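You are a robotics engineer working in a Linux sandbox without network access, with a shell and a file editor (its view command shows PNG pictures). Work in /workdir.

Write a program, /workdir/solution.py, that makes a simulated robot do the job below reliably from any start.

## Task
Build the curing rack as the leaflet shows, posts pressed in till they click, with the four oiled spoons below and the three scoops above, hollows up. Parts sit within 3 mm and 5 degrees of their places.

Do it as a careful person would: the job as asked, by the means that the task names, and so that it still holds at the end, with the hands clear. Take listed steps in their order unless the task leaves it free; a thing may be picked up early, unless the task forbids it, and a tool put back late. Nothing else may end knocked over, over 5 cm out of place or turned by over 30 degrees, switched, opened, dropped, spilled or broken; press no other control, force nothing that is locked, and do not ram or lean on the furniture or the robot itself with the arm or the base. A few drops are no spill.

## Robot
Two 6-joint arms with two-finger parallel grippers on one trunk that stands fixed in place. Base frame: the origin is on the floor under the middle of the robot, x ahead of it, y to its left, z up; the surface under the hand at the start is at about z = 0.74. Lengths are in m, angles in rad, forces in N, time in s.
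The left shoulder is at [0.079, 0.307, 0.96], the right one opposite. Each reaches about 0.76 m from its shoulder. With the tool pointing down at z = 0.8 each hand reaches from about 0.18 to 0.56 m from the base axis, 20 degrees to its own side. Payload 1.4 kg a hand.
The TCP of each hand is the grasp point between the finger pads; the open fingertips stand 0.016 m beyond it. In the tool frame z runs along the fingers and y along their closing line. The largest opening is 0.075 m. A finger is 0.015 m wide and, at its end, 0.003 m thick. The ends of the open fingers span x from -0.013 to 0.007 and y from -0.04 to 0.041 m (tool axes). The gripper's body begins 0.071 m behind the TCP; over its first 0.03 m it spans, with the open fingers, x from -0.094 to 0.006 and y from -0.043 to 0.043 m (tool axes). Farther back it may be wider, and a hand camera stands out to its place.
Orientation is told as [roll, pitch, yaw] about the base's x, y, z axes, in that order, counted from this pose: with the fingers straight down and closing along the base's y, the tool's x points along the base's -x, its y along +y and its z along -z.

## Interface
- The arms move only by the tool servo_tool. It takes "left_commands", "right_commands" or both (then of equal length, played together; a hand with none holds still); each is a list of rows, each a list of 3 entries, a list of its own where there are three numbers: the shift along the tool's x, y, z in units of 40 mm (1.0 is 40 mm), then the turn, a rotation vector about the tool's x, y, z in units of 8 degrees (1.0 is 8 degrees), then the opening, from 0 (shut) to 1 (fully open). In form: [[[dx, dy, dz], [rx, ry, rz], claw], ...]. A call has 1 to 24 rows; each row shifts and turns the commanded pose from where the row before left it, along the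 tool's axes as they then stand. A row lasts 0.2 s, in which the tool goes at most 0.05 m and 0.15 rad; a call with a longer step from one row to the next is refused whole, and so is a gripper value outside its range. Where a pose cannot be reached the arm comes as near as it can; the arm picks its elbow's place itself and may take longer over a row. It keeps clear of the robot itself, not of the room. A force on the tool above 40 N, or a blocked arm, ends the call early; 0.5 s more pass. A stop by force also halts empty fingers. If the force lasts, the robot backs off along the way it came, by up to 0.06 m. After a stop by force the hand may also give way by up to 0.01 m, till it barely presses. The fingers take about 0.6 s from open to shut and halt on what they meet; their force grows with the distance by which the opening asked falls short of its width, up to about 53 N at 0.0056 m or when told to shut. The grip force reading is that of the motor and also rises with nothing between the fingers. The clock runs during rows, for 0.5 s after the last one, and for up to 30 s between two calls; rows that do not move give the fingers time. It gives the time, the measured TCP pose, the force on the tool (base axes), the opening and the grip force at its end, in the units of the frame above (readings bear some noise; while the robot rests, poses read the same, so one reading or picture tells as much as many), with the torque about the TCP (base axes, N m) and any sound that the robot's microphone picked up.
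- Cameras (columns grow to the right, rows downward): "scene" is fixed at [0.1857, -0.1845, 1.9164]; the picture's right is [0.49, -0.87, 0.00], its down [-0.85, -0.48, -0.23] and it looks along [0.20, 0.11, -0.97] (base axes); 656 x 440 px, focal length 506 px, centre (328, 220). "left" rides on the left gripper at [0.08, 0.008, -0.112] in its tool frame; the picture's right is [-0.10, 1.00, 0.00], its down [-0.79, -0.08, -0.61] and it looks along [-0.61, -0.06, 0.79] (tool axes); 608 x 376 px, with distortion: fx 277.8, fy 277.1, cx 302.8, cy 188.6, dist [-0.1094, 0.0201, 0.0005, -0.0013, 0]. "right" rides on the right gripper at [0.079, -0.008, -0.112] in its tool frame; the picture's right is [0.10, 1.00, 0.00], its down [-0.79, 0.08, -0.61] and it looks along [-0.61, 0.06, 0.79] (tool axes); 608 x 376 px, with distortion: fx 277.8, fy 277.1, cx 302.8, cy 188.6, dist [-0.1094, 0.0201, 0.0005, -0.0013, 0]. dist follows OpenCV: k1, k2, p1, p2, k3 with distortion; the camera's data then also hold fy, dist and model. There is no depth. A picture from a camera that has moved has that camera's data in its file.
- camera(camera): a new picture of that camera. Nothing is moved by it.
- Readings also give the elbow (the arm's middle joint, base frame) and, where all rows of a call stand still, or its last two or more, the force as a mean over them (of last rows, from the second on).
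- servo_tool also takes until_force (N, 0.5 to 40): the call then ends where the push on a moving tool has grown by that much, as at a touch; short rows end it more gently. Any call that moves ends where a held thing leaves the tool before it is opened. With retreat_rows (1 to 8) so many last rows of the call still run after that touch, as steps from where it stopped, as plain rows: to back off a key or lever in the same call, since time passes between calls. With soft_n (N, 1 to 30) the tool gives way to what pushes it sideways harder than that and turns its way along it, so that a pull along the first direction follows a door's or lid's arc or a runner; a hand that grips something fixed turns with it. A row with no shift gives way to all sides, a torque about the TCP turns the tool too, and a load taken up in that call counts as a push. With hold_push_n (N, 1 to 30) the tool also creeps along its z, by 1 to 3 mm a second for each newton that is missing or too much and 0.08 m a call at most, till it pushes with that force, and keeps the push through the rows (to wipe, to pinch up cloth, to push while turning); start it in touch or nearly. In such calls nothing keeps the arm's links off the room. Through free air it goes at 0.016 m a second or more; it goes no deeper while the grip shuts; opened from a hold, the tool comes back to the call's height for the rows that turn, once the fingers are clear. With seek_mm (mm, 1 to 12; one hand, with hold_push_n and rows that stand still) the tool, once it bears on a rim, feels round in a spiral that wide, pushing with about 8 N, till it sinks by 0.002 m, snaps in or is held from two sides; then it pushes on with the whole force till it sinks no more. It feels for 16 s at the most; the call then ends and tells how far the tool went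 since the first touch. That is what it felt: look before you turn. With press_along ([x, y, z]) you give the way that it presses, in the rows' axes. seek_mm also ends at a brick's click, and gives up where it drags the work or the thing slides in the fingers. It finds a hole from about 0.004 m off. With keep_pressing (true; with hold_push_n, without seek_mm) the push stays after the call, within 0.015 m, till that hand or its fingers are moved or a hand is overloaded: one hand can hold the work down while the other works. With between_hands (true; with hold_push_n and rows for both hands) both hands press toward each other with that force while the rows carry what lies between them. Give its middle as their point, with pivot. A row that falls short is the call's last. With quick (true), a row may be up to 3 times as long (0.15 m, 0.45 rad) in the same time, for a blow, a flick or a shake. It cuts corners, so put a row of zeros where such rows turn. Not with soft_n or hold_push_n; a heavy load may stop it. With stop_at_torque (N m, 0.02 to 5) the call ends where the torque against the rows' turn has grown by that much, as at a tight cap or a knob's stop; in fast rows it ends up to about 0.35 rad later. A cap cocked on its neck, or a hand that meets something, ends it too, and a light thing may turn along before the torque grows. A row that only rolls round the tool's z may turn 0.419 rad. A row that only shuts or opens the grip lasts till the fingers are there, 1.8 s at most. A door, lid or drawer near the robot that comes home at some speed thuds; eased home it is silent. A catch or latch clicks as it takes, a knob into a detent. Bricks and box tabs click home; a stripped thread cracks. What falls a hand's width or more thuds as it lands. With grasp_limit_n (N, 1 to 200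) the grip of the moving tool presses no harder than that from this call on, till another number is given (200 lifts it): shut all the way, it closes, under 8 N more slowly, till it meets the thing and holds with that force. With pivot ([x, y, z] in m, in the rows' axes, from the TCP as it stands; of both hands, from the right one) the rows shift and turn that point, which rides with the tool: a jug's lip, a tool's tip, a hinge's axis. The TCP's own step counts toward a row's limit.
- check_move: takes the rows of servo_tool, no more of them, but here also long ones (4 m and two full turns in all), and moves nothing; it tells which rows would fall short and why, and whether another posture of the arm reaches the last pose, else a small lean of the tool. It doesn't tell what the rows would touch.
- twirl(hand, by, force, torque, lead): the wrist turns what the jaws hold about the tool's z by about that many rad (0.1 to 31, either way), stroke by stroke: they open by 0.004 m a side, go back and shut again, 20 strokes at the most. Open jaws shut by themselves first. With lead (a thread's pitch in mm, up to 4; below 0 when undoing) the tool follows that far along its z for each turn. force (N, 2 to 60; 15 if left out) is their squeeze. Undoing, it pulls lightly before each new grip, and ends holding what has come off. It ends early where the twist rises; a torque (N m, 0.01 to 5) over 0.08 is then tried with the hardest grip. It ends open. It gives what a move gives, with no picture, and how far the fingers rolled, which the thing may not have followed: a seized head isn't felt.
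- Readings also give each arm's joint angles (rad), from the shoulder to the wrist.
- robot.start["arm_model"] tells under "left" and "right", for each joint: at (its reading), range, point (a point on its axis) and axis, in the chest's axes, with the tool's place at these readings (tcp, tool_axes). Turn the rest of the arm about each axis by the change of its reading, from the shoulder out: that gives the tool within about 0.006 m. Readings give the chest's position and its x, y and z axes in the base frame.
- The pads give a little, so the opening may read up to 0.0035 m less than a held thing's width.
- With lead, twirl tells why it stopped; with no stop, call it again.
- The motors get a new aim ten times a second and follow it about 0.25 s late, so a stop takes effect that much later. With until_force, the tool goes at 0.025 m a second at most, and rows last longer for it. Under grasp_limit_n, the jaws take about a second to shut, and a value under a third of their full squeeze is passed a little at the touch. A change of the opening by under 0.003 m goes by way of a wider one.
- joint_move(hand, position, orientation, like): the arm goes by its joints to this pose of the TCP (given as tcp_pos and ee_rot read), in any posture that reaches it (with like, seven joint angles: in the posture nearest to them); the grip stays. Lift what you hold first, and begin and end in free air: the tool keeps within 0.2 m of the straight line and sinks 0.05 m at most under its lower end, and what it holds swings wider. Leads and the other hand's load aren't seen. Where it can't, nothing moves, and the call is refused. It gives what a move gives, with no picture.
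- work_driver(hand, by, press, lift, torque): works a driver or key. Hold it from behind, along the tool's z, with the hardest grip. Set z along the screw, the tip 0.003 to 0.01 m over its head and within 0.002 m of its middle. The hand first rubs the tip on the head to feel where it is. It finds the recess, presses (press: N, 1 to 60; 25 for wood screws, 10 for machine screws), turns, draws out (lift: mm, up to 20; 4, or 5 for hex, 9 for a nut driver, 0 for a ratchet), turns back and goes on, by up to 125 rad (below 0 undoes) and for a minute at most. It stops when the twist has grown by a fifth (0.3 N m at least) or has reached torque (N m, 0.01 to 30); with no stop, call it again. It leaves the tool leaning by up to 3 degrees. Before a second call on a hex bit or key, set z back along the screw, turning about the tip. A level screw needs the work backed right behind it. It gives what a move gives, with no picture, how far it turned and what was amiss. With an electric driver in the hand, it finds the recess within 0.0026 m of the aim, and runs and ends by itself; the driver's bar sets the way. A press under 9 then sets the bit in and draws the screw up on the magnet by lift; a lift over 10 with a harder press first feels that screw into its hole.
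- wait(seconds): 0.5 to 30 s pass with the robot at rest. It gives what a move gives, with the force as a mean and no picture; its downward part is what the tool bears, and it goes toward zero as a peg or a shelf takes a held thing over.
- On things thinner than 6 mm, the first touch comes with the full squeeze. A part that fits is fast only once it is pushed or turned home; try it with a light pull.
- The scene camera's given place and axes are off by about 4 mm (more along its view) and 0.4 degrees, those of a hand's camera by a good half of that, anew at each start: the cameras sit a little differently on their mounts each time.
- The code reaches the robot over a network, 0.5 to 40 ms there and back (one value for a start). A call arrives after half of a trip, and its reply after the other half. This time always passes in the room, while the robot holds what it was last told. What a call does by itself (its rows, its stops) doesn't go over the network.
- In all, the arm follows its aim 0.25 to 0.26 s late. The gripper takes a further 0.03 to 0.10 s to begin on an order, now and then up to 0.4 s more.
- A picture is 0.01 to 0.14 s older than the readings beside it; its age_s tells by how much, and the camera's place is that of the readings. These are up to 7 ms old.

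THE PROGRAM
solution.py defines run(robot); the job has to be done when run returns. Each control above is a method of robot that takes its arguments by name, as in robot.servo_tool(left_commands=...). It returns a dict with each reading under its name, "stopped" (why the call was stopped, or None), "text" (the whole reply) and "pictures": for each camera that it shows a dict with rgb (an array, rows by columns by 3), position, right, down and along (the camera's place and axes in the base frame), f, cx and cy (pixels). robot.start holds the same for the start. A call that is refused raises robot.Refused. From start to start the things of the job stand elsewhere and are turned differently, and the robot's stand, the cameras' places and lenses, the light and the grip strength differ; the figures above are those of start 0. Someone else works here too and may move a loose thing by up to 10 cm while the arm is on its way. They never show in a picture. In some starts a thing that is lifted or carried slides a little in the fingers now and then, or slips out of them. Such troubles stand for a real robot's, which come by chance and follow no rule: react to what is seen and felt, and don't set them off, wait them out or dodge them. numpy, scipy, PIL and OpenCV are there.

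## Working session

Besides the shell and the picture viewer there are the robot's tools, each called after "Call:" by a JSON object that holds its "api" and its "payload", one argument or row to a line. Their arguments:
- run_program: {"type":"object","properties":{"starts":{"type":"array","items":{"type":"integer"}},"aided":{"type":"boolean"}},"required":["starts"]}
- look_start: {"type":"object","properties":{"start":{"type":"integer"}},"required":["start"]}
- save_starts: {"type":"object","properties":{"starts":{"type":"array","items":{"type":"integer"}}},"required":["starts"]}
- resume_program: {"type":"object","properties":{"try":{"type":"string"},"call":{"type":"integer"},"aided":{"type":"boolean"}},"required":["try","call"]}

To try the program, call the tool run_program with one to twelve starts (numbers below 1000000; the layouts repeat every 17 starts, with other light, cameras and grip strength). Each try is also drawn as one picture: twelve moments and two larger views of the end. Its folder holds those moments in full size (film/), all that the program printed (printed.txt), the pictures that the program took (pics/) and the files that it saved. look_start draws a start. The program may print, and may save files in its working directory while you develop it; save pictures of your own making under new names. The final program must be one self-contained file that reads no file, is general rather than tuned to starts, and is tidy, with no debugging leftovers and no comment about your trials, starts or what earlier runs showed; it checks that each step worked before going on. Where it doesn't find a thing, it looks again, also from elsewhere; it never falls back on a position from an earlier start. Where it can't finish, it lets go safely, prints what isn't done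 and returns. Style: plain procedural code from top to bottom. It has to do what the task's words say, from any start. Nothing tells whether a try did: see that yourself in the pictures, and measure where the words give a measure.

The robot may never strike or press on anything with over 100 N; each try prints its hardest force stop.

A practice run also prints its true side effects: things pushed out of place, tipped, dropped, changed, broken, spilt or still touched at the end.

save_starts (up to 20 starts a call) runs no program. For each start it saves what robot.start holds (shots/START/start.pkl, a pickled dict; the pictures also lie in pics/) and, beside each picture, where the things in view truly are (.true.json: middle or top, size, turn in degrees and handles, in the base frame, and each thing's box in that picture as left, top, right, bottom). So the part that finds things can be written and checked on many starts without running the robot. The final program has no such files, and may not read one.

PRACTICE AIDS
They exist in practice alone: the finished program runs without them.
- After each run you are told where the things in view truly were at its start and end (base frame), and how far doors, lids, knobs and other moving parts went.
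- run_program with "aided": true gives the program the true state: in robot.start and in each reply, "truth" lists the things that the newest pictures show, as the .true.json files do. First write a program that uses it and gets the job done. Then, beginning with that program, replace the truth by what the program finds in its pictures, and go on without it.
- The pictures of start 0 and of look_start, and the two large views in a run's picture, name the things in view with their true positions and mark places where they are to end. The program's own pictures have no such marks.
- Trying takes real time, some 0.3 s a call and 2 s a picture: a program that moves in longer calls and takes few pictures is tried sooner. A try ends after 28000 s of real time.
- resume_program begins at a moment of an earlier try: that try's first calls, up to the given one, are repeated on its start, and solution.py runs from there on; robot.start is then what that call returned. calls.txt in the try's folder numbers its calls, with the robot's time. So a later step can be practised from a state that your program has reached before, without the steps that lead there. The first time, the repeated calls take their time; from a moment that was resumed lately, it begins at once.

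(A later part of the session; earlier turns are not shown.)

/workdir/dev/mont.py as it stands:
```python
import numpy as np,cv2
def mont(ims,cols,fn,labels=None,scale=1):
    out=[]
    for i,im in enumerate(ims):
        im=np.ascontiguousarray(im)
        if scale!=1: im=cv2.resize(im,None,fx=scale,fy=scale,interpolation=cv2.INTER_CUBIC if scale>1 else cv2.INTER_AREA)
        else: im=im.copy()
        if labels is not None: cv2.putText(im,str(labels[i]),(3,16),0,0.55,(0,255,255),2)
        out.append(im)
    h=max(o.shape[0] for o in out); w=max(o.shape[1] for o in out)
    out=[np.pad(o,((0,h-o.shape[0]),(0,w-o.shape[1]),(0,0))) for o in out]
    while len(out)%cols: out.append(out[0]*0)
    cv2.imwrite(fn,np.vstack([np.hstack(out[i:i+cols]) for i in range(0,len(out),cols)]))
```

Call:
{"api": "run_program", "payload": {
  "starts": [68,73,74,75,76,77,78,79,80,81,83,84],
  "aided": true
}}

```text
start 68: the program ran to its end; ended at 1491 s after 887 calls; force stops 0; side effects: none; picture: runs/016_start68/film.png
truly, at the start (base frame, m): drip board middle [0.487, -0.06, 0.749], turned -93.0 degrees; spacer middle [0.269, -0.098, 0.753], turned 81.0 degrees; spacer middle [0.599, 0.026, 0.753], turned -175.0 degrees; spacer middle [0.264, -0.38, 0.753], turned -153.0 degrees; spacer middle [0.362, 0.068, 0.753], turned 31.0 degrees; spoon handle comb middle [0.426, -0.603, 0.751], turned 179.0 degrees; spoon bowl comb middle [0.323, -0.102, 0.751], turned 87.0 degrees; oiled spoon middle [0.372, 0.439, 0.746], turned -3.0 degrees; oiled spoon middle [0.381, 0.303, 0.76], turned 30.0 degrees; oiled spoon middle [0.387, 0.214, 0.76], turned 9.0 degrees; oiled spoon middle [0.369, 0.127, 0.759], turned -1.0 degrees; scoop handle comb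 middle [0.521, -0.305, 0.751], turned -13.0 degrees; scoop bowl comb middle [0.434, -0.406, 0.751], turned 0.0 degrees; oiled scoop middle [0.616, 0.366, 0.764], turned 22.0 degrees; oiled scoop middle [0.676, 0.237, 0.76], turned 177.0 degrees; oiled scoop middle [0.611, 0.161, 0.764], turned -5.0 degrees
truly, at the end (base frame, m): drip board middle [0.487, -0.06, 0.749], turned -93.0 degrees; spacer middle [0.52, -0.185, 0.793], turned 120.0 degrees; spacer middle [0.532, 0.06, 0.793], turned 143.0 degrees; spacer middle [0.442, -0.181, 0.793], turned -50.0 degrees; spacer middle [0.454, 0.064, 0.793], turned -17.0 degrees; spoon handle comb middle [0.448, -0.059, 0.769], turned -93.0 degrees; spoon bowl comb middle [0.526, -0.062, 0.769], turned 87.0 degrees; oiled spoon middle [0.467, -0.135, 0.778], turned -2.0 degrees; oiled spoon middle [0.475, 0.016, 0.778], turned -2.0 degrees; oiled spoon middle [0.471, -0.035, 0.778], turned -2.0 degrees; oiled spoon middle [0.468, -0.085, 0.778], turned -2.0 degrees; scoop handle comb middle [0.449, -0.058, 0.817], turned 87.0 degrees; scoop bowl comb middle [0.526, -0.062, 0.817], turned 87.0 degrees; oiled scoop middle [0.501, 0.007, 0.83], turned -4.0 degrees; oiled scoop middle [0.491, -0.126, 0.83], turned -4.0 degrees; oiled scoop middle [0.497, -0.059, 0.83], turned -5.0 degrees
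The rack is built.
cpu 366 calls 887 looks 214

start 73: the program ran to its end; ended at 1594 s after 963 calls; force stops 0; side effects: none; picture: runs/016_start73/film.png
truly, at the start (base frame, m): drip board middle [0.451, 0.133, 0.749], turned -88.0 degrees; spacer middle [0.323, 0.167, 0.753], turned 51.0 degrees; spacer middle [0.652, 0.196, 0.753], turned 127.0 degrees; spacer middle [0.574, 0.07, 0.753], turned 169.0 degrees; spacer middle [0.258, -0.033, 0.753], turned 174.0 degrees; spoon handle comb middle [0.434, -0.116, 0.751], turned -8.0 degrees; spoon bowl comb middle [0.43, -0.045, 0.751], turned 0.0 degrees; oiled spoon middle [0.317, 0.631, 0.746], turned 34.0 degrees; oiled spoon middle [0.347, 0.511, 0.76], turned 5.0 degrees; oiled spoon middle [0.379, 0.444, 0.76], turned 8.0 degrees; oiled spoon middle [0.353, 0.376, 0.759], turned 0.0 degrees; scoop handle comb middle [0.625, -0.091, 0.751], turned 87.0 degrees; scoop bowl comb middle [0.607, -0.356, 0.751], turned -169.0 degrees; oiled scoop middle [0.532, 0.598, 0.757], turned -103.0 degrees; oiled scoop middle [0.642, 0.481, 0.758], turned -166.0 degrees; oiled scoop middle [0.629, 0.381, 0.764], turned 154.0 degrees
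truly, at the end (base frame, m): drip board middle [0.451, 0.133, 0.749], turned -88.0 degrees; spacer middle [0.416, 0.01, 0.793], turned -8.0 degrees; spacer middle [0.486, 0.256, 0.793], turned 83.0 degrees; spacer middle [0.494, 0.012, 0.793], turned 115.0 degrees; spacer middle [0.408, 0.254, 0.793], turned 145.0 degrees; spoon handle comb middle [0.412, 0.131, 0.769], turned -88.0 degrees; spoon bowl comb middle [0.49, 0.135, 0.769], turned -88.0 degrees; oiled spoon middle [0.431, 0.208, 0.778], turned 2.0 degrees; oiled spoon middle [0.435, 0.058, 0.778], turned 2.0 degrees; oiled spoon middle [0.433, 0.157, 0.778], turned 2.0 degrees; oiled spoon middle [0.434, 0.108, 0.778], turned 3.0 degrees; scoop handle comb middle [0.413, 0.132, 0.817], turned 92.0 degrees; scoop bowl comb middle [0.49, 0.135, 0.817], turned -88.0 degrees; oiled scoop middle [0.46, 0.134, 0.83], turned 2.0 degrees; oiled scoop middle [0.459, 0.2, 0.83], turned 2.0 degrees; oiled scoop middle [0.465, 0.067, 0.83], turned 1.0 degrees
The rack is built.
cpu 366 calls 963 looks 232

start 74: the program ran to its end; ended at 1413 s after 839 calls; force stops 0; side effects: none; picture: runs/016_start74/film.png
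truly, at the start (base frame, m): drip board middle [0.492, 0.034, 0.749], turned -91.0 degrees; spacer middle [0.314, 0.229, 0.753], turned 162.0 degrees; spacer middle [0.387, 0.165, 0.753], turned 89.0 degrees; spacer middle [0.276, 0.013, 0.753], turned -103.0 degrees; spacer middle [0.284, -0.038, 0.753], turned -21.0 degrees; spoon handle comb middle [0.442, -0.263, 0.751], turned -4.0 degrees; spoon bowl comb middle [0.428, -0.148, 0.751], turned 1.0 degrees; oiled spoon middle [0.293, 0.473, 0.746], turned -90.0 degrees; oiled spoon middle [0.432, 0.425, 0.76], turned -2.0 degrees; oiled spoon middle [0.429, 0.356, 0.76], turned -2.0 degrees; oiled spoon middle [0.427, 0.287, 0.76], turned -2.0 degrees; scoop handle comb middle [0.414, -0.193, 0.751], turned -2.0 degrees; scoop bowl comb middle [0.493, -0.318, 0.751], turned -2.0 degrees; oiled scoop middle [0.691, 0.478, 0.75], turned -118.0 degrees; oiled scoop middle [0.598, 0.369, 0.764], turned -4.0 degrees; oiled scoop middle [0.587, 0.477, 0.758], turned -77.0 degrees
truly, at the end (base frame, m): drip board middle [0.493, 0.035, 0.749], turned -91.0 degrees; spacer middle [0.534, 0.156, 0.793], turned -94.0 degrees; spacer middle [0.456, 0.158, 0.793], turned 69.0 degrees; spacer middle [0.453, -0.087, 0.793], turned -71.0 degrees; spacer middle [0.53, -0.087, 0.793], turned -142.0 degrees; spoon handle comb middle [0.453, 0.035, 0.769], turned 89.0 degrees; spoon bowl comb middle [0.532, 0.034, 0.769], turned -91.0 degrees; oiled spoon middle [0.475, -0.04, 0.778], turned -1.0 degrees; oiled spoon middle [0.475, 0.06, 0.778], turned -1.0 degrees; oiled spoon middle [0.475, 0.01, 0.778], turned 0.0 degrees; oiled spoon middle [0.478, 0.11, 0.778], turned 0.0 degrees; scoop handle comb middle [0.454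, 0.035, 0.817], turned 90.0 degrees; scoop bowl comb middle [0.531, 0.034, 0.817], turned 89.0 degrees; oiled scoop middle [0.502, -0.031, 0.83], turned -2.0 degrees; oiled scoop middle [0.503, 0.035, 0.83], turned -1.0 degrees; oiled scoop middle [0.503, 0.101, 0.83], turned -1.0 degrees
The rack is built.
cpu 312 calls 839 looks 201

start 75: the program ran to its end; ended at 1564 s after 940 calls; force stops 0; side effects: none; picture: runs/016_start75/film.png
truly, at the start (base frame, m): drip board middle [0.503, 0.202, 0.749], turned 92.0 degrees; spacer middle [0.249, 0.35, 0.753], turned 1.0 degrees; spacer middle [0.384, 0.153, 0.753], turned 126.0 degrees; spacer middle [0.308, 0.127, 0.753], turned 131.0 degrees; spacer middle [0.49, -0.153, 0.753], turned -145.0 degrees; spoon handle comb middle [0.38, -0.103, 0.751], turned 0.0 degrees; spoon bowl comb middle [0.381, 0.019, 0.751], turned -3.0 degrees; oiled spoon middle [0.424, 0.72, 0.746], turned -26.0 degrees; oiled spoon middle [0.336, 0.562, 0.76], turned -1.0 degrees; oiled spoon middle [0.296, 0.271, 0.746], turned 173.0 degrees; oiled spoon middle [0.309, 0.412, 0.76], turned 0.0 degrees; scoop handle comb middle [0.332, -0.059, 0.751], turned -1.0 degrees; scoop bowl comb middle [0.443, -0.322, 0.751], turned -160.0 degrees; oiled scoop middle [0.575, 0.624, 0.764], turned 70.0 degrees; oiled scoop middle [0.328, 0.478, 0.758], turned 174.0 degrees; oiled scoop middle [0.537, 0.392, 0.765], turned 8.0 degrees
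truly, at the end (base frame, m): drip board middle [0.503, 0.202, 0.749], turned 92.0 degrees; spacer middle [0.461, 0.323, 0.793], turned -149.0 degrees; spacer middle [0.547, 0.082, 0.793], turned 8.0 degrees; spacer middle [0.538, 0.326, 0.793], turned 84.0 degrees; spoon handle comb middle [0.464, 0.201, 0.769], turned -88.0 degrees; spoon bowl comb middle [0.543, 0.203, 0.769], turned 92.0 degrees; oiled spoon middle [0.483, 0.276, 0.778], turned 3.0 degrees; oiled spoon middle [0.485, 0.226, 0.778], turned 3.0 degrees; oiled spoon middle [0.487, 0.176, 0.778], turned 3.0 degrees; oiled spoon middle [0.488, 0.127, 0.778], turned 3.0 degrees; scoop handle comb middle [0.464, 0.201, 0.817], turned -88.0 degrees; scoop bowl comb middle [0.542, 0.203, 0.817], turned 92.0 degrees; oiled scoop middle [0.512, 0.269, 0.83], turned 1.0 degrees; oiled scoop middle [0.515, 0.137, 0.83], turned 2.0 degrees; oiled scoop middle [0.514, 0.203, 0.83], turned 2.0 degrees; rack post middle [0.547, 0.082, 0.795], turned -73.0 degrees
The rack is built.
cpu 340 calls 940 looks 228

start 76: the program ran to its end; ended at 1538 s after 926 calls; force stops 0; side effects: none; picture: runs/016_start76/film.png
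truly, at the start (base frame, m): drip board middle [0.473, 0.036, 0.749], turned -87.0 degrees; spacer middle [0.331, 0.073, 0.753], turned 139.0 degrees; spacer middle [0.587, 0.063, 0.753], turned -110.0 degrees; spacer middle [0.34, -0.049, 0.753], turned -13.0 degrees; spacer middle [0.267, 0.108, 0.753], turned -179.0 degrees; spoon handle comb middle [0.457, -0.25, 0.751], turned -4.0 degrees; spoon bowl comb middle [0.434, -0.144, 0.751], turned 0.0 degrees; oiled spoon middle [0.341, 0.548, 0.746], turned -175.0 degrees; oiled spoon middle [0.354, 0.397, 0.76], turned 2.0 degrees; oiled spoon middle [0.357, 0.328, 0.76], turned 2.0 degrees; oiled spoon middle [0.36, 0.259, 0.76], turned 2.0 degrees; scoop handle comb middle [0.495, -0.191, 0.751], turned 1.0 degrees; scoop bowl comb middle [0.427, -0.303, 0.751], turned 2.0 degrees; oiled scoop middle [0.571, 0.584, 0.75], turned -70.0 degrees; oiled scoop middle [0.591, 0.43, 0.755], turned -94.0 degrees; oiled scoop middle [0.538, 0.302, 0.764], turned -2.0 degrees
truly, at the end (base frame, m): drip board middle [0.474, 0.036, 0.749], turned -87.0 degrees; spacer middle [0.507, 0.16, 0.793], turned 94.0 degrees; spacer middle [0.44, -0.086, 0.793], turned -168.0 degrees; spacer middle [0.519, -0.084, 0.793], turned 139.0 degrees; spoon handle comb middle [0.434, 0.035, 0.769], turned 93.0 degrees; spoon bowl comb middle [0.512, 0.038, 0.769], turned -87.0 degrees; oiled spoon middle [0.46, -0.038, 0.778], turned 2.0 degrees; oiled spoon middle [0.458, 0.011, 0.778], turned 3.0 degrees; oiled spoon middle [0.455, 0.061, 0.778], turned 3.0 degrees; oiled spoon middle [0.452, 0.112, 0.778], turned 2.0 degrees; scoop handle comb middle [0.433, 0.035, 0.817], turned 93.0 degrees; scoop bowl comb middle [0.512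, 0.038, 0.817], turned 93.0 degrees; oiled scoop middle [0.487, -0.028, 0.83], turned 2.0 degrees; oiled scoop middle [0.481, 0.103, 0.83], turned 3.0 degrees; oiled scoop middle [0.484, 0.038, 0.83], turned 3.0 degrees; rack post middle [0.44, -0.087, 0.796], turned -177.0 degrees
The rack is built.
cpu 329 calls 926 looks 215

start 77: the program ran to its end; ended at 1573 s after 958 calls; force stops 0; side effects: none; picture: runs/016_start77/film.png
truly, at the start (base frame, m): drip board middle [0.375, 0.005, 0.749], turned -89.0 degrees; spacer middle [0.501, 0.104, 0.753], turned 133.0 degrees; spacer middle [0.255, 0.076, 0.753], turned 147.0 degrees; spacer middle [0.25, -0.116, 0.753], turned 114.0 degrees; spacer middle [0.572, -0.025, 0.753], turned 179.0 degrees; spoon handle comb middle [0.386, -0.256, 0.751], turned -6.0 degrees; spoon bowl comb middle [0.36, -0.166, 0.751], turned -1.0 degrees; oiled spoon middle [0.32, 0.471, 0.75], turned 71.0 degrees; oiled spoon middle [0.317, 0.342, 0.76], turned -3.0 degrees; oiled spoon middle [0.313, 0.273, 0.76], turned -3.0 degrees; oiled spoon middle [0.309, 0.204, 0.76], turned -3.0 degrees; scoop handle comb middle [0.207, -0.368, 0.751], turned 92.0 degrees; scoop bowl comb middle [0.527, -0.531, 0.751], turned -178.0 degrees; oiled scoop middle [0.588, 0.456, 0.758], turned -10.0 degrees; oiled scoop middle [0.587, 0.376, 0.758], turned -1.0 degrees; oiled scoop middle [0.564, 0.259, 0.765], turned 13.0 degrees
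truly, at the end (base frame, m): drip board middle [0.375, 0.005, 0.749], turned -89.0 degrees; spacer middle [0.413, 0.127, 0.793], turned 87.0 degrees; spacer middle [0.338, -0.118, 0.793], turned -147.0 degrees; spacer middle [0.415, -0.117, 0.793], turned 162.0 degrees; spacer middle [0.335, 0.126, 0.793], turned -121.0 degrees; spoon handle comb middle [0.336, 0.004, 0.769], turned 91.0 degrees; spoon bowl comb middle [0.414, 0.005, 0.769], turned 91.0 degrees; oiled spoon middle [0.359, -0.071, 0.778], turned 2.0 degrees; oiled spoon middle [0.358, 0.03, 0.778], turned 1.0 degrees; oiled spoon middle [0.359, -0.021, 0.778], turned 2.0 degrees; oiled spoon middle [0.357, 0.08, 0.778], turned 4.0 degrees; scoop handle comb middle [0.336, 0.005, 0.817], turned -89.0 degrees; scoop bowl comb middle [0.415, 0.004, 0.817], turned -89.0 degrees; oiled scoop middle [0.385, 0.006, 0.83], turned 0.0 degrees; oiled scoop middle [0.388, -0.06, 0.83], turned -1.0 degrees; oiled scoop middle [0.385, 0.072, 0.83], turned 1.0 degrees
The rack is built.
cpu 357 calls 958 looks 214

start 78: the program ran to its end; ended at 1358 s after 817 calls; force stops 0; side effects: none; picture: runs/016_start78/film.png
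truly, at the start (base frame, m): drip board middle [0.476, 0.069, 0.749], turned -88.0 degrees; spacer middle [0.304, 0.109, 0.753], turned 51.0 degrees; spacer middle [0.354, -0.104, 0.753], turned -168.0 degrees; spacer middle [0.28, -0.002, 0.753], turned 23.0 degrees; spacer middle [0.363, 0.097, 0.753], turned -71.0 degrees; spoon handle comb middle [0.609, -0.062, 0.751], turned -90.0 degrees; spoon bowl comb middle [0.433, -0.15, 0.751], turned 2.0 degrees; oiled spoon middle [0.364, 0.468, 0.76], turned -1.0 degrees; oiled spoon middle [0.362, 0.399, 0.76], turned -1.0 degrees; oiled spoon middle [0.361, 0.33, 0.76], turned -1.0 degrees; oiled spoon middle [0.36, 0.261, 0.76], turned -1.0 degrees; scoop handle comb middle [0.388, -0.227, 0.751], turned 6.0 degrees; scoop bowl comb middle [0.436, -0.296, 0.751], turned -3.0 degrees; oiled scoop middle [0.624, 0.37, 0.764], turned -31.0 degrees; oiled scoop middle [0.468, 0.542, 0.75], turned 2.0 degrees; oiled scoop middle [0.6, 0.286, 0.764], turned -9.0 degrees
truly, at the end (base frame, m): drip board middle [0.477, 0.068, 0.749], turned -88.0 degrees; spacer middle [0.512, 0.192, 0.793], turned 4.0 degrees; spacer middle [0.442, -0.056, 0.793], turned -149.0 degrees; spacer middle [0.52, -0.052, 0.793], turned 37.0 degrees; spoon handle comb middle [0.438, 0.067, 0.769], turned -88.0 degrees; spoon bowl comb middle [0.516, 0.069, 0.769], turned -88.0 degrees; oiled spoon middle [0.456, 0.144, 0.778], turned 2.0 degrees; oiled spoon middle [0.46, 0.043, 0.778], turned 2.0 degrees; oiled spoon middle [0.461, 0.093, 0.778], turned 3.0 degrees; oiled spoon middle [0.462, -0.007, 0.778], turned 2.0 degrees; scoop handle comb middle [0.438, 0.067, 0.817], turned 92.0 degrees; scoop bowl comb middle [0.515, 0.069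, 0.817], turned 92.0 degrees; oiled scoop middle [0.485, 0.135, 0.83], turned 2.0 degrees; oiled scoop middle [0.489, 0.003, 0.83], turned 2.0 degrees; oiled scoop middle [0.486, 0.069, 0.83], turned 2.0 degrees; rack post middle [0.512, 0.192, 0.795], turned 151.0 degrees
Not in place: spoon.
cpu 292 calls 817 looks 194

start 79: the program ran to its end; ended at 1364 s after 834 calls; force stops 0; side effects: none; picture: runs/016_start79/film.png
truly, at the start (base frame, m): drip board middle [0.48, 0.05, 0.749], turned -90.0 degrees; spacer middle [0.369, 0.042, 0.753], turned 4.0 degrees; spacer middle [0.298, 0.092, 0.753], turned -150.0 degrees; spacer middle [0.623, 0.014, 0.753], turned 62.0 degrees; spacer middle [0.344, -0.009, 0.753], turned 148.0 degrees; spoon handle comb middle [0.51, -0.266, 0.751], turned 9.0 degrees; spoon bowl comb middle [0.432, -0.139, 0.751], turned 0.0 degrees; oiled spoon middle [0.355, 0.499, 0.76], turned -7.0 degrees; oiled spoon middle [0.346, 0.431, 0.76], turned -7.0 degrees; oiled spoon middle [0.614, 0.441, 0.757], turned 3.0 degrees; oiled spoon middle [0.368, 0.281, 0.76], turned -23.0 degrees; scoop handle comb middle [0.508, -0.197, 0.751], turned -4.0 degrees; scoop bowl comb middle [0.246, -0.273, 0.751], turned 91.0 degrees; oiled scoop middle [0.52, 0.554, 0.75], turned -7.0 degrees; oiled scoop middle [0.554, 0.367, 0.764], turned -2.0 degrees; oiled scoop middle [0.562, 0.266, 0.758], turned -87.0 degrees
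truly, at the end (base frame, m): drip board middle [0.48, 0.05, 0.749], turned -90.0 degrees; spacer middle [0.442, 0.172, 0.793], turned 81.0 degrees; spacer middle [0.441, -0.072, 0.793], turned -77.0 degrees; spacer middle [0.519, -0.072, 0.793], turned 20.0 degrees; spacer middle [0.519, 0.173, 0.793], turned 86.0 degrees; spoon handle comb middle [0.441, 0.05, 0.769], turned 90.0 degrees; spoon bowl comb middle [0.519, 0.05, 0.769], turned -90.0 degrees; oiled spoon middle [0.463, 0.126, 0.778], turned 1.0 degrees; oiled spoon middle [0.45, -0.014, 0.788], turned -67.0 degrees; oiled spoon middle [0.463, 0.075, 0.778], turned 1.0 degrees; oiled spoon middle [0.463, -0.025, 0.778], turned 1.0 degrees; scoop handle comb middle [0.441, 0.05, 0.817], turned 90.0 degrees; scoop bowl comb middle [0.519, 0.049, 0.817], turned 90.0 degrees; oiled scoop middle [0.49, 0.117, 0.83], turned 0.0 degrees; oiled scoop middle [0.491, 0.051, 0.83], turned 0.0 degrees; oiled scoop middle [0.492, -0.016, 0.83], turned 0.0 degrees
The rack is built.
cpu 318 calls 834 looks 194

start 80: the program ran to its end; ended at 1766 s after 1115 calls; force stops 0; side effects: none; picture: runs/016_start80/film.png
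truly, at the start (base frame, m): drip board middle [0.516, -0.023, 0.749], turned -89.0 degrees; spacer middle [0.353, 0.119, 0.753], turned -175.0 degrees; spacer middle [0.312, -0.081, 0.753], turned -156.0 degrees; spacer middle [0.3, 0.021, 0.753], turned -178.0 degrees; spacer middle [0.34, -0.025, 0.753], turned -47.0 degrees; spoon handle comb middle [0.395, -0.312, 0.751], turned 2.0 degrees; spoon bowl comb middle [0.43, -0.195, 0.751], turned 0.0 degrees; oiled spoon middle [0.324, 0.476, 0.76], turned -5.0 degrees; oiled spoon middle [0.354, 0.386, 0.76], turned -8.0 degrees; oiled spoon middle [0.345, 0.318, 0.76], turned -8.0 degrees; oiled spoon middle [0.345, 0.233, 0.76], turned -19.0 degrees; scoop handle comb middle [0.423, -0.242, 0.751], turned -4.0 degrees; scoop bowl comb middle [0.465, -0.398, 0.751], turned -8.0 degrees; oiled scoop middle [0.526, 0.478, 0.755], turned -81.0 degrees; oiled scoop middle [0.646, 0.375, 0.75], turned -78.0 degrees; oiled scoop middle [0.519, 0.285, 0.756], turned -115.0 degrees
truly, at the end (base frame, m): drip board middle [0.518, -0.022, 0.749], turned -89.0 degrees; spacer middle [0.477, 0.099, 0.793], turned 124.0 degrees; spacer middle [0.481, -0.146, 0.793], turned -114.0 degrees; spacer middle [0.559, -0.144, 0.793], turned -162.0 degrees; spacer middle [0.554, 0.101, 0.793], turned -75.0 degrees; spoon handle comb middle [0.479, -0.023, 0.769], turned 91.0 degrees; spoon bowl comb middle [0.557, -0.021, 0.769], turned 91.0 degrees; oiled spoon middle [0.502, -0.047, 0.778], turned 1.0 degrees; oiled spoon middle [0.502, -0.097, 0.778], turned 2.0 degrees; oiled spoon middle [0.5, 0.002, 0.778], turned 2.0 degrees; oiled spoon middle [0.5, 0.053, 0.778], turned 2.0 degrees; scoop handle comb middle [0.479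, -0.024, 0.817], turned 91.0 degrees; scoop bowl comb middle [0.556, -0.022, 0.817], turned 91.0 degrees; oiled scoop middle [0.528, -0.021, 0.83], turned 1.0 degrees; oiled scoop middle [0.527, 0.044, 0.83], turned 1.0 degrees; oiled scoop middle [0.529, -0.087, 0.83], turned 0.0 degrees
The rack is built.
cpu 360 calls 1115 looks 256

start 81: the program ran to its end; ended at 1713 s after 1043 calls; force stops 1, the hardest at 43 N; side effects: none; picture: runs/016_start81/film.png
truly, at the start (base frame, m): drip board middle [0.472, 0.036, 0.749], turned -82.0 degrees; spacer middle [0.319, 0.081, 0.753], turned 180.0 degrees; spacer middle [0.305, 0.136, 0.753], turned 41.0 degrees; spacer middle [0.235, 0.095, 0.753], turned 112.0 degrees; spacer middle [0.344, 0.009, 0.753], turned 170.0 degrees; spoon handle comb middle [0.397, -0.253, 0.751], turned -1.0 degrees; spoon bowl comb middle [0.345, -0.164, 0.751], turned 2.0 degrees; oiled spoon middle [0.308, 0.489, 0.76], turned -6.0 degrees; oiled spoon middle [0.301, 0.421, 0.76], turned -6.0 degrees; oiled spoon middle [0.293, 0.352, 0.76], turned -6.0 degrees; oiled spoon middle [0.286, 0.283, 0.76], turned -6.0 degrees; scoop handle comb middle [0.431, -0.211, 0.751], turned 0.0 degrees; scoop bowl comb middle [0.366, -0.34, 0.751], turned 3.0 degrees; oiled scoop middle [0.48, 0.558, 0.758], turned 29.0 degrees; oiled scoop middle [0.507, 0.446, 0.756], turned -81.0 degrees; oiled scoop middle [0.511, 0.325, 0.764], turned 7.0 degrees
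truly, at the end (base frame, m): drip board middle [0.474, 0.036, 0.749], turned -82.0 degrees; spacer middle [0.416, 0.15, 0.793], turned 156.0 degrees; spacer middle [0.494, 0.163, 0.793], turned -10.0 degrees; spacer middle [0.454, -0.092, 0.793], turned 137.0 degrees; spacer middle [0.53, -0.08, 0.793], turned -133.0 degrees; spoon handle comb middle [0.436, 0.03, 0.769], turned 99.0 degrees; spoon bowl comb middle [0.513, 0.042, 0.769], turned -81.0 degrees; oiled spoon middle [0.469, -0.04, 0.778], turned 8.0 degrees; oiled spoon middle [0.453, 0.058, 0.778], turned 9.0 degrees; oiled spoon middle [0.461, 0.009, 0.778], turned 9.0 degrees; oiled spoon middle [0.446, 0.108, 0.778], turned 8.0 degrees; scoop handle comb middle [0.435, 0.029, 0.817], turned 99.0 degrees; scoop bowl comb middle [0.512, 0.042, 0.817], turned 99.0 degrees; oiled scoop middle [0.485, 0.037, 0.83], turned 5.0 degrees; oiled scoop middle [0.493, -0.027, 0.83], turned 8.0 degrees; oiled scoop middle [0.471, 0.103, 0.83], turned 8.0 degrees
The rack is built.
cpu 396 calls 1043 looks 246

start 83: the program ran to its end; ended at 1415 s after 806 calls; force stops 3, the hardest at 64 N; side effects: none; picture: runs/016_start83/film.png
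truly, at the start (base frame, m): drip board middle [0.436, 0.135, 0.749], turned -91.0 degrees; spacer middle [0.233, 0.237, 0.753], turned 171.0 degrees; spacer middle [0.233, 0.196, 0.753], turned -1.0 degrees; spacer middle [0.308, 0.013, 0.753], turned -39.0 degrees; spacer middle [0.552, 0.191, 0.753], turned 38.0 degrees; spoon handle comb middle [0.383, -0.147, 0.751], turned 1.0 degrees; spoon bowl comb middle [0.356, -0.035, 0.751], turned 0.0 degrees; oiled spoon middle [0.303, 0.642, 0.754], turned -141.0 degrees; oiled spoon middle [0.31, 0.528, 0.76], turned 6.0 degrees; oiled spoon middle [0.317, 0.459, 0.76], turned 6.0 degrees; oiled spoon middle [0.324, 0.39, 0.76], turned 6.0 degrees; scoop handle comb middle [0.383, -0.095, 0.751], turned -4.0 degrees; scoop bowl comb middle [0.412, -0.395, 0.751], turned -174.0 degrees; oiled scoop middle [0.595, 0.625, 0.75], turned -123.0 degrees; oiled scoop middle [0.492, 0.519, 0.754], turned -90.0 degrees; oiled scoop middle [0.509, 0.41, 0.764], turned -1.0 degrees
truly, at the end (base frame, m): drip board middle [0.436, 0.136, 0.749], turned -91.0 degrees; spacer middle [0.395, 0.015, 0.793], turned 125.0 degrees; spacer middle [0.473, 0.014, 0.793], turned -18.0 degrees; spoon handle comb middle [0.398, 0.137, 0.769], turned 89.0 degrees; spoon bowl comb middle [0.475, 0.136, 0.769], turned -91.0 degrees; oiled spoon middle [0.418, 0.061, 0.778], turned -2.0 degrees; oiled spoon middle [0.419, 0.162, 0.778], turned -1.0 degrees; oiled spoon middle [0.419, 0.111, 0.778], turned -1.0 degrees; oiled spoon middle [0.421, 0.212, 0.778], turned -1.0 degrees; scoop handle comb middle [0.398, 0.136, 0.817], turned -91.0 degrees; scoop bowl comb middle [0.475, 0.137, 0.817], turned -91.0 degrees; oiled scoop middle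 [0.366, -0.078, 0.75], turned -164.0 degrees; oiled scoop middle [0.3, 0.043, 0.75], turned -74.0 degrees; oiled scoop middle [0.498, 0.416, 0.764], turned 16.0 degrees; rack post middle [0.395, 0.015, 0.795], turned -151.0 degrees; post block middle [0.333, -0.214, 0.749], turned -95.0 degrees
Not in place: scoop, scoop, scoop.
cpu 356 calls 806 looks 197

start 84: the program ran to its end; ended at 2301 s after 1457 calls; force stops 0; side effects: cure scoop2 is still touched; picture: runs/016_start84/film.png
truly, at the start (base frame, m): drip board middle [0.48, -0.05, 0.749], turned -90.0 degrees; spacer middle [0.334, -0.097, 0.753], turned 110.0 degrees; spacer middle [0.267, -0.302, 0.753], turned -14.0 degrees; spacer middle [0.283, -0.063, 0.753], turned -83.0 degrees; spacer middle [0.287, -0.163, 0.753], turned 74.0 degrees; spoon handle comb middle [0.43, -0.357, 0.751], turned 0.0 degrees; spoon bowl comb middle [0.429, -0.231, 0.751], turned 2.0 degrees; oiled spoon middle [0.356, 0.452, 0.746], turned 22.0 degrees; oiled spoon middle [0.454, 0.327, 0.76], turned -28.0 degrees; oiled spoon middle [0.421, 0.266, 0.76], turned -28.0 degrees; oiled spoon middle [0.389, 0.205, 0.76], turned -28.0 degrees; scoop handle comb middle [0.473, -0.296, 0.751], turned 178.0 degrees; scoop bowl comb middle [0.45, -0.438, 0.751], turned 5.0 degrees; oiled scoop middle [0.644, 0.422, 0.754], turned 97.0 degrees; oiled scoop middle [0.73, 0.251, 0.75], turned -74.0 degrees; oiled scoop middle [0.618, 0.166, 0.754], turned 96.0 degrees
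truly, at the end (base frame, m): drip board middle [0.532, -0.019, 0.749], turned -72.0 degrees; spacer middle [0.606, -0.125, 0.793], turned 82.0 degrees; spacer middle [0.532, -0.147, 0.793], turned 97.0 degrees; spacer middle [0.457, 0.086, 0.793], turned -96.0 degrees; spacer middle [0.531, 0.109, 0.793], turned 85.0 degrees; spoon handle comb middle [0.495, -0.031, 0.769], turned -72.0 degrees; spoon bowl comb middle [0.568, -0.008, 0.769], turned 108.0 degrees; oiled spoon middle [0.492, 0.047, 0.778], turned 18.0 degrees; oiled spoon middle [0.523, -0.049, 0.778], turned 19.0 degrees; oiled spoon middle [0.538, -0.095, 0.778], turned 17.0 degrees; oiled spoon middle [0.507, 0.0, 0.778], turned 18.0 degrees; scoop handle comb middle [0.494, -0.031, 0.817], turned 107.0 degrees; scoop bowl comb middle [0.569, -0.009, 0.817], turned -72.0 degrees; oiled scoop middle [0.622, 0.4, 0.758], turned 80.0 degrees; oiled scoop middle [0.73, 0.251, 0.75], turned -74.0 degrees; oiled scoop middle [0.565, -0.076, 0.838], turned 17.0 degrees
le "solution.py", line 2466, in f
    if _N['t'] > _CAP: raise TimeoutError('cap')
                       ^^^^^^^^^^^^^^^^^^^^^^^^^
TimeoutError: cap

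cpu 426 calls 1457 looks 315
```

```bash
cd /workdir/dev; cat ov.py; cat tr.py; ls ../runs/016_start68; grep -n "def " dv.py
```

```text
import sys,re
for run in sys.argv[1:]:
    out=[]
    for l in open(f'/workdir/runs/{run}/trace.txt'):
        m=re.match(r'\[(\d+) (\d+)s\] (.*)',l)
        if not m: continue
        n,t,s=m.groups(); s=s.strip(); w=s.split()
        if w[0]=='PLAN': out.append(f"| {n} "+(s if w[1]=='NONE' else ''.join(x[:3] for x in s[5:s.index('[')].split())+(':l' if ' left ' in s else ':r')+re.search(r'tilt (\d+)',s)[1]+('' if 'direct' in s else '>')+('s' if 'skewed' in s else '')))
        elif w[0] in('pick','line_up','engage','lay','thread','plug') and w[1]=='False': out.append('!'+w[0])
        elif w[0]=='travel' and 'False' in s: out.append('!travel')
        elif w[0]=='put': out.append('!put' if w[1]=='False' else re.sub(r'\s+',' ',s[s.index('off')+4:]).replace('[ ','[').replace(' fast','F').replace('. ',' '))
        elif w[0]=='feel': out.append('f'+w[1])
        elif w[0]=='FORGET': out.append(f'FORGET@{n}:'+w[1])
        elif w[0]=='IDENTIFY': out.append('ID'+w[1]+s[s.index('->'):].replace("'",''))
        elif w[0]=='STOPPED': out.append(f'STOP@{n}')
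        elif w[0]=='HEARD': out.append(w[1])
        elif w[0]=='set_aside': out.append('ASIDE')
        elif w[0]=='SURVEY': out.append(s)
        elif w[0]=='STEP': out.append('\n' if 'True' in s else 'FAILED\n')
    print('==',run,' '.join(out))
import sys,re
from dv import *
run,a,b=sys.argv[1],int(sys.argv[2]),int(sys.argv[3]); names=sys.argv[4:]
T={}
if names:
  for i,(n,kw,r) in enumerate(readlog(run)):
    if i>b: break
    if i>=a: T[i]=' '.join(f"<{t['centre'][0]*1000:.0f} {t['centre'][1]*1000:.0f} {t['centre'][2]*1000-740:.0f} y{t['yaw']:.0f} t{t['tilt']}>" for nm in names for t in r.get('truth',[]) if t['name']==nm)
last=None
for l in open(f'/workdir/runs/{run}/trace.txt'):
    m=re.match(r'\[(\d+) (\d+)s\] (.*)',l)
    if m and a<=int(m[1])<=b:
        s=re.sub(r'\s+',' ',m[3]).replace('[ ','[').replace(' ]',']').replace('-0. ','0 ').replace('. ',' ').replace('-0.]','0]').replace('.]',']').replace('[0 0 0 0 0 0]','0')
        t=T.get(int(m[1]),''); print(m[1],s[:170],t if t!=last else ''); last=t
calls.txt
ck121.pkl
ck158.pkl
ck199.pkl
ck243.pkl
ck280.pkl
ck285.pkl
ck314.pkl
ck342.pkl
ck36.pkl
ck372.pkl
ck408.pkl
ck451.pkl
ck482.pkl
ck510.pkl
ck540.pkl
ck571.pkl
ck632.pkl
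ck674.pkl
ck708.pkl
ck775.pkl
ck806.pkl
ck83.pkl
ck840.pkl
film
film.png
lk
log.pkl
pics
printed.txt
solution.py
trace.txt
7:def true_pose(t):
10:def draw(state,view,things=None,scale=2,fits=()):
20:def old(name):
31:def readlog(run):
37:def unpack(r):
41:def truth_of(run):
46:def survey_views(run,n=16):
56:def centre(t): s=SHAPES[t['kind']]; return apply(world_pose(t),((s['low']+s['high'])/2)[None])[0]
57:def yaw_of(P): return np.arctan2(P[1,0],P[0,0])/DEG
58:def tilt_of(P): return np.arccos(np.clip(P[2,2],-1,1))/DEG
59:def compare(state,T):
75:def topdown(state,V,z=16):
88:def pics(run):
91:def rgb_of(run,n):
93:def lookstate(run,n):
96:def zoom(rgb,x,y,w,h,s,gamma=1):
```

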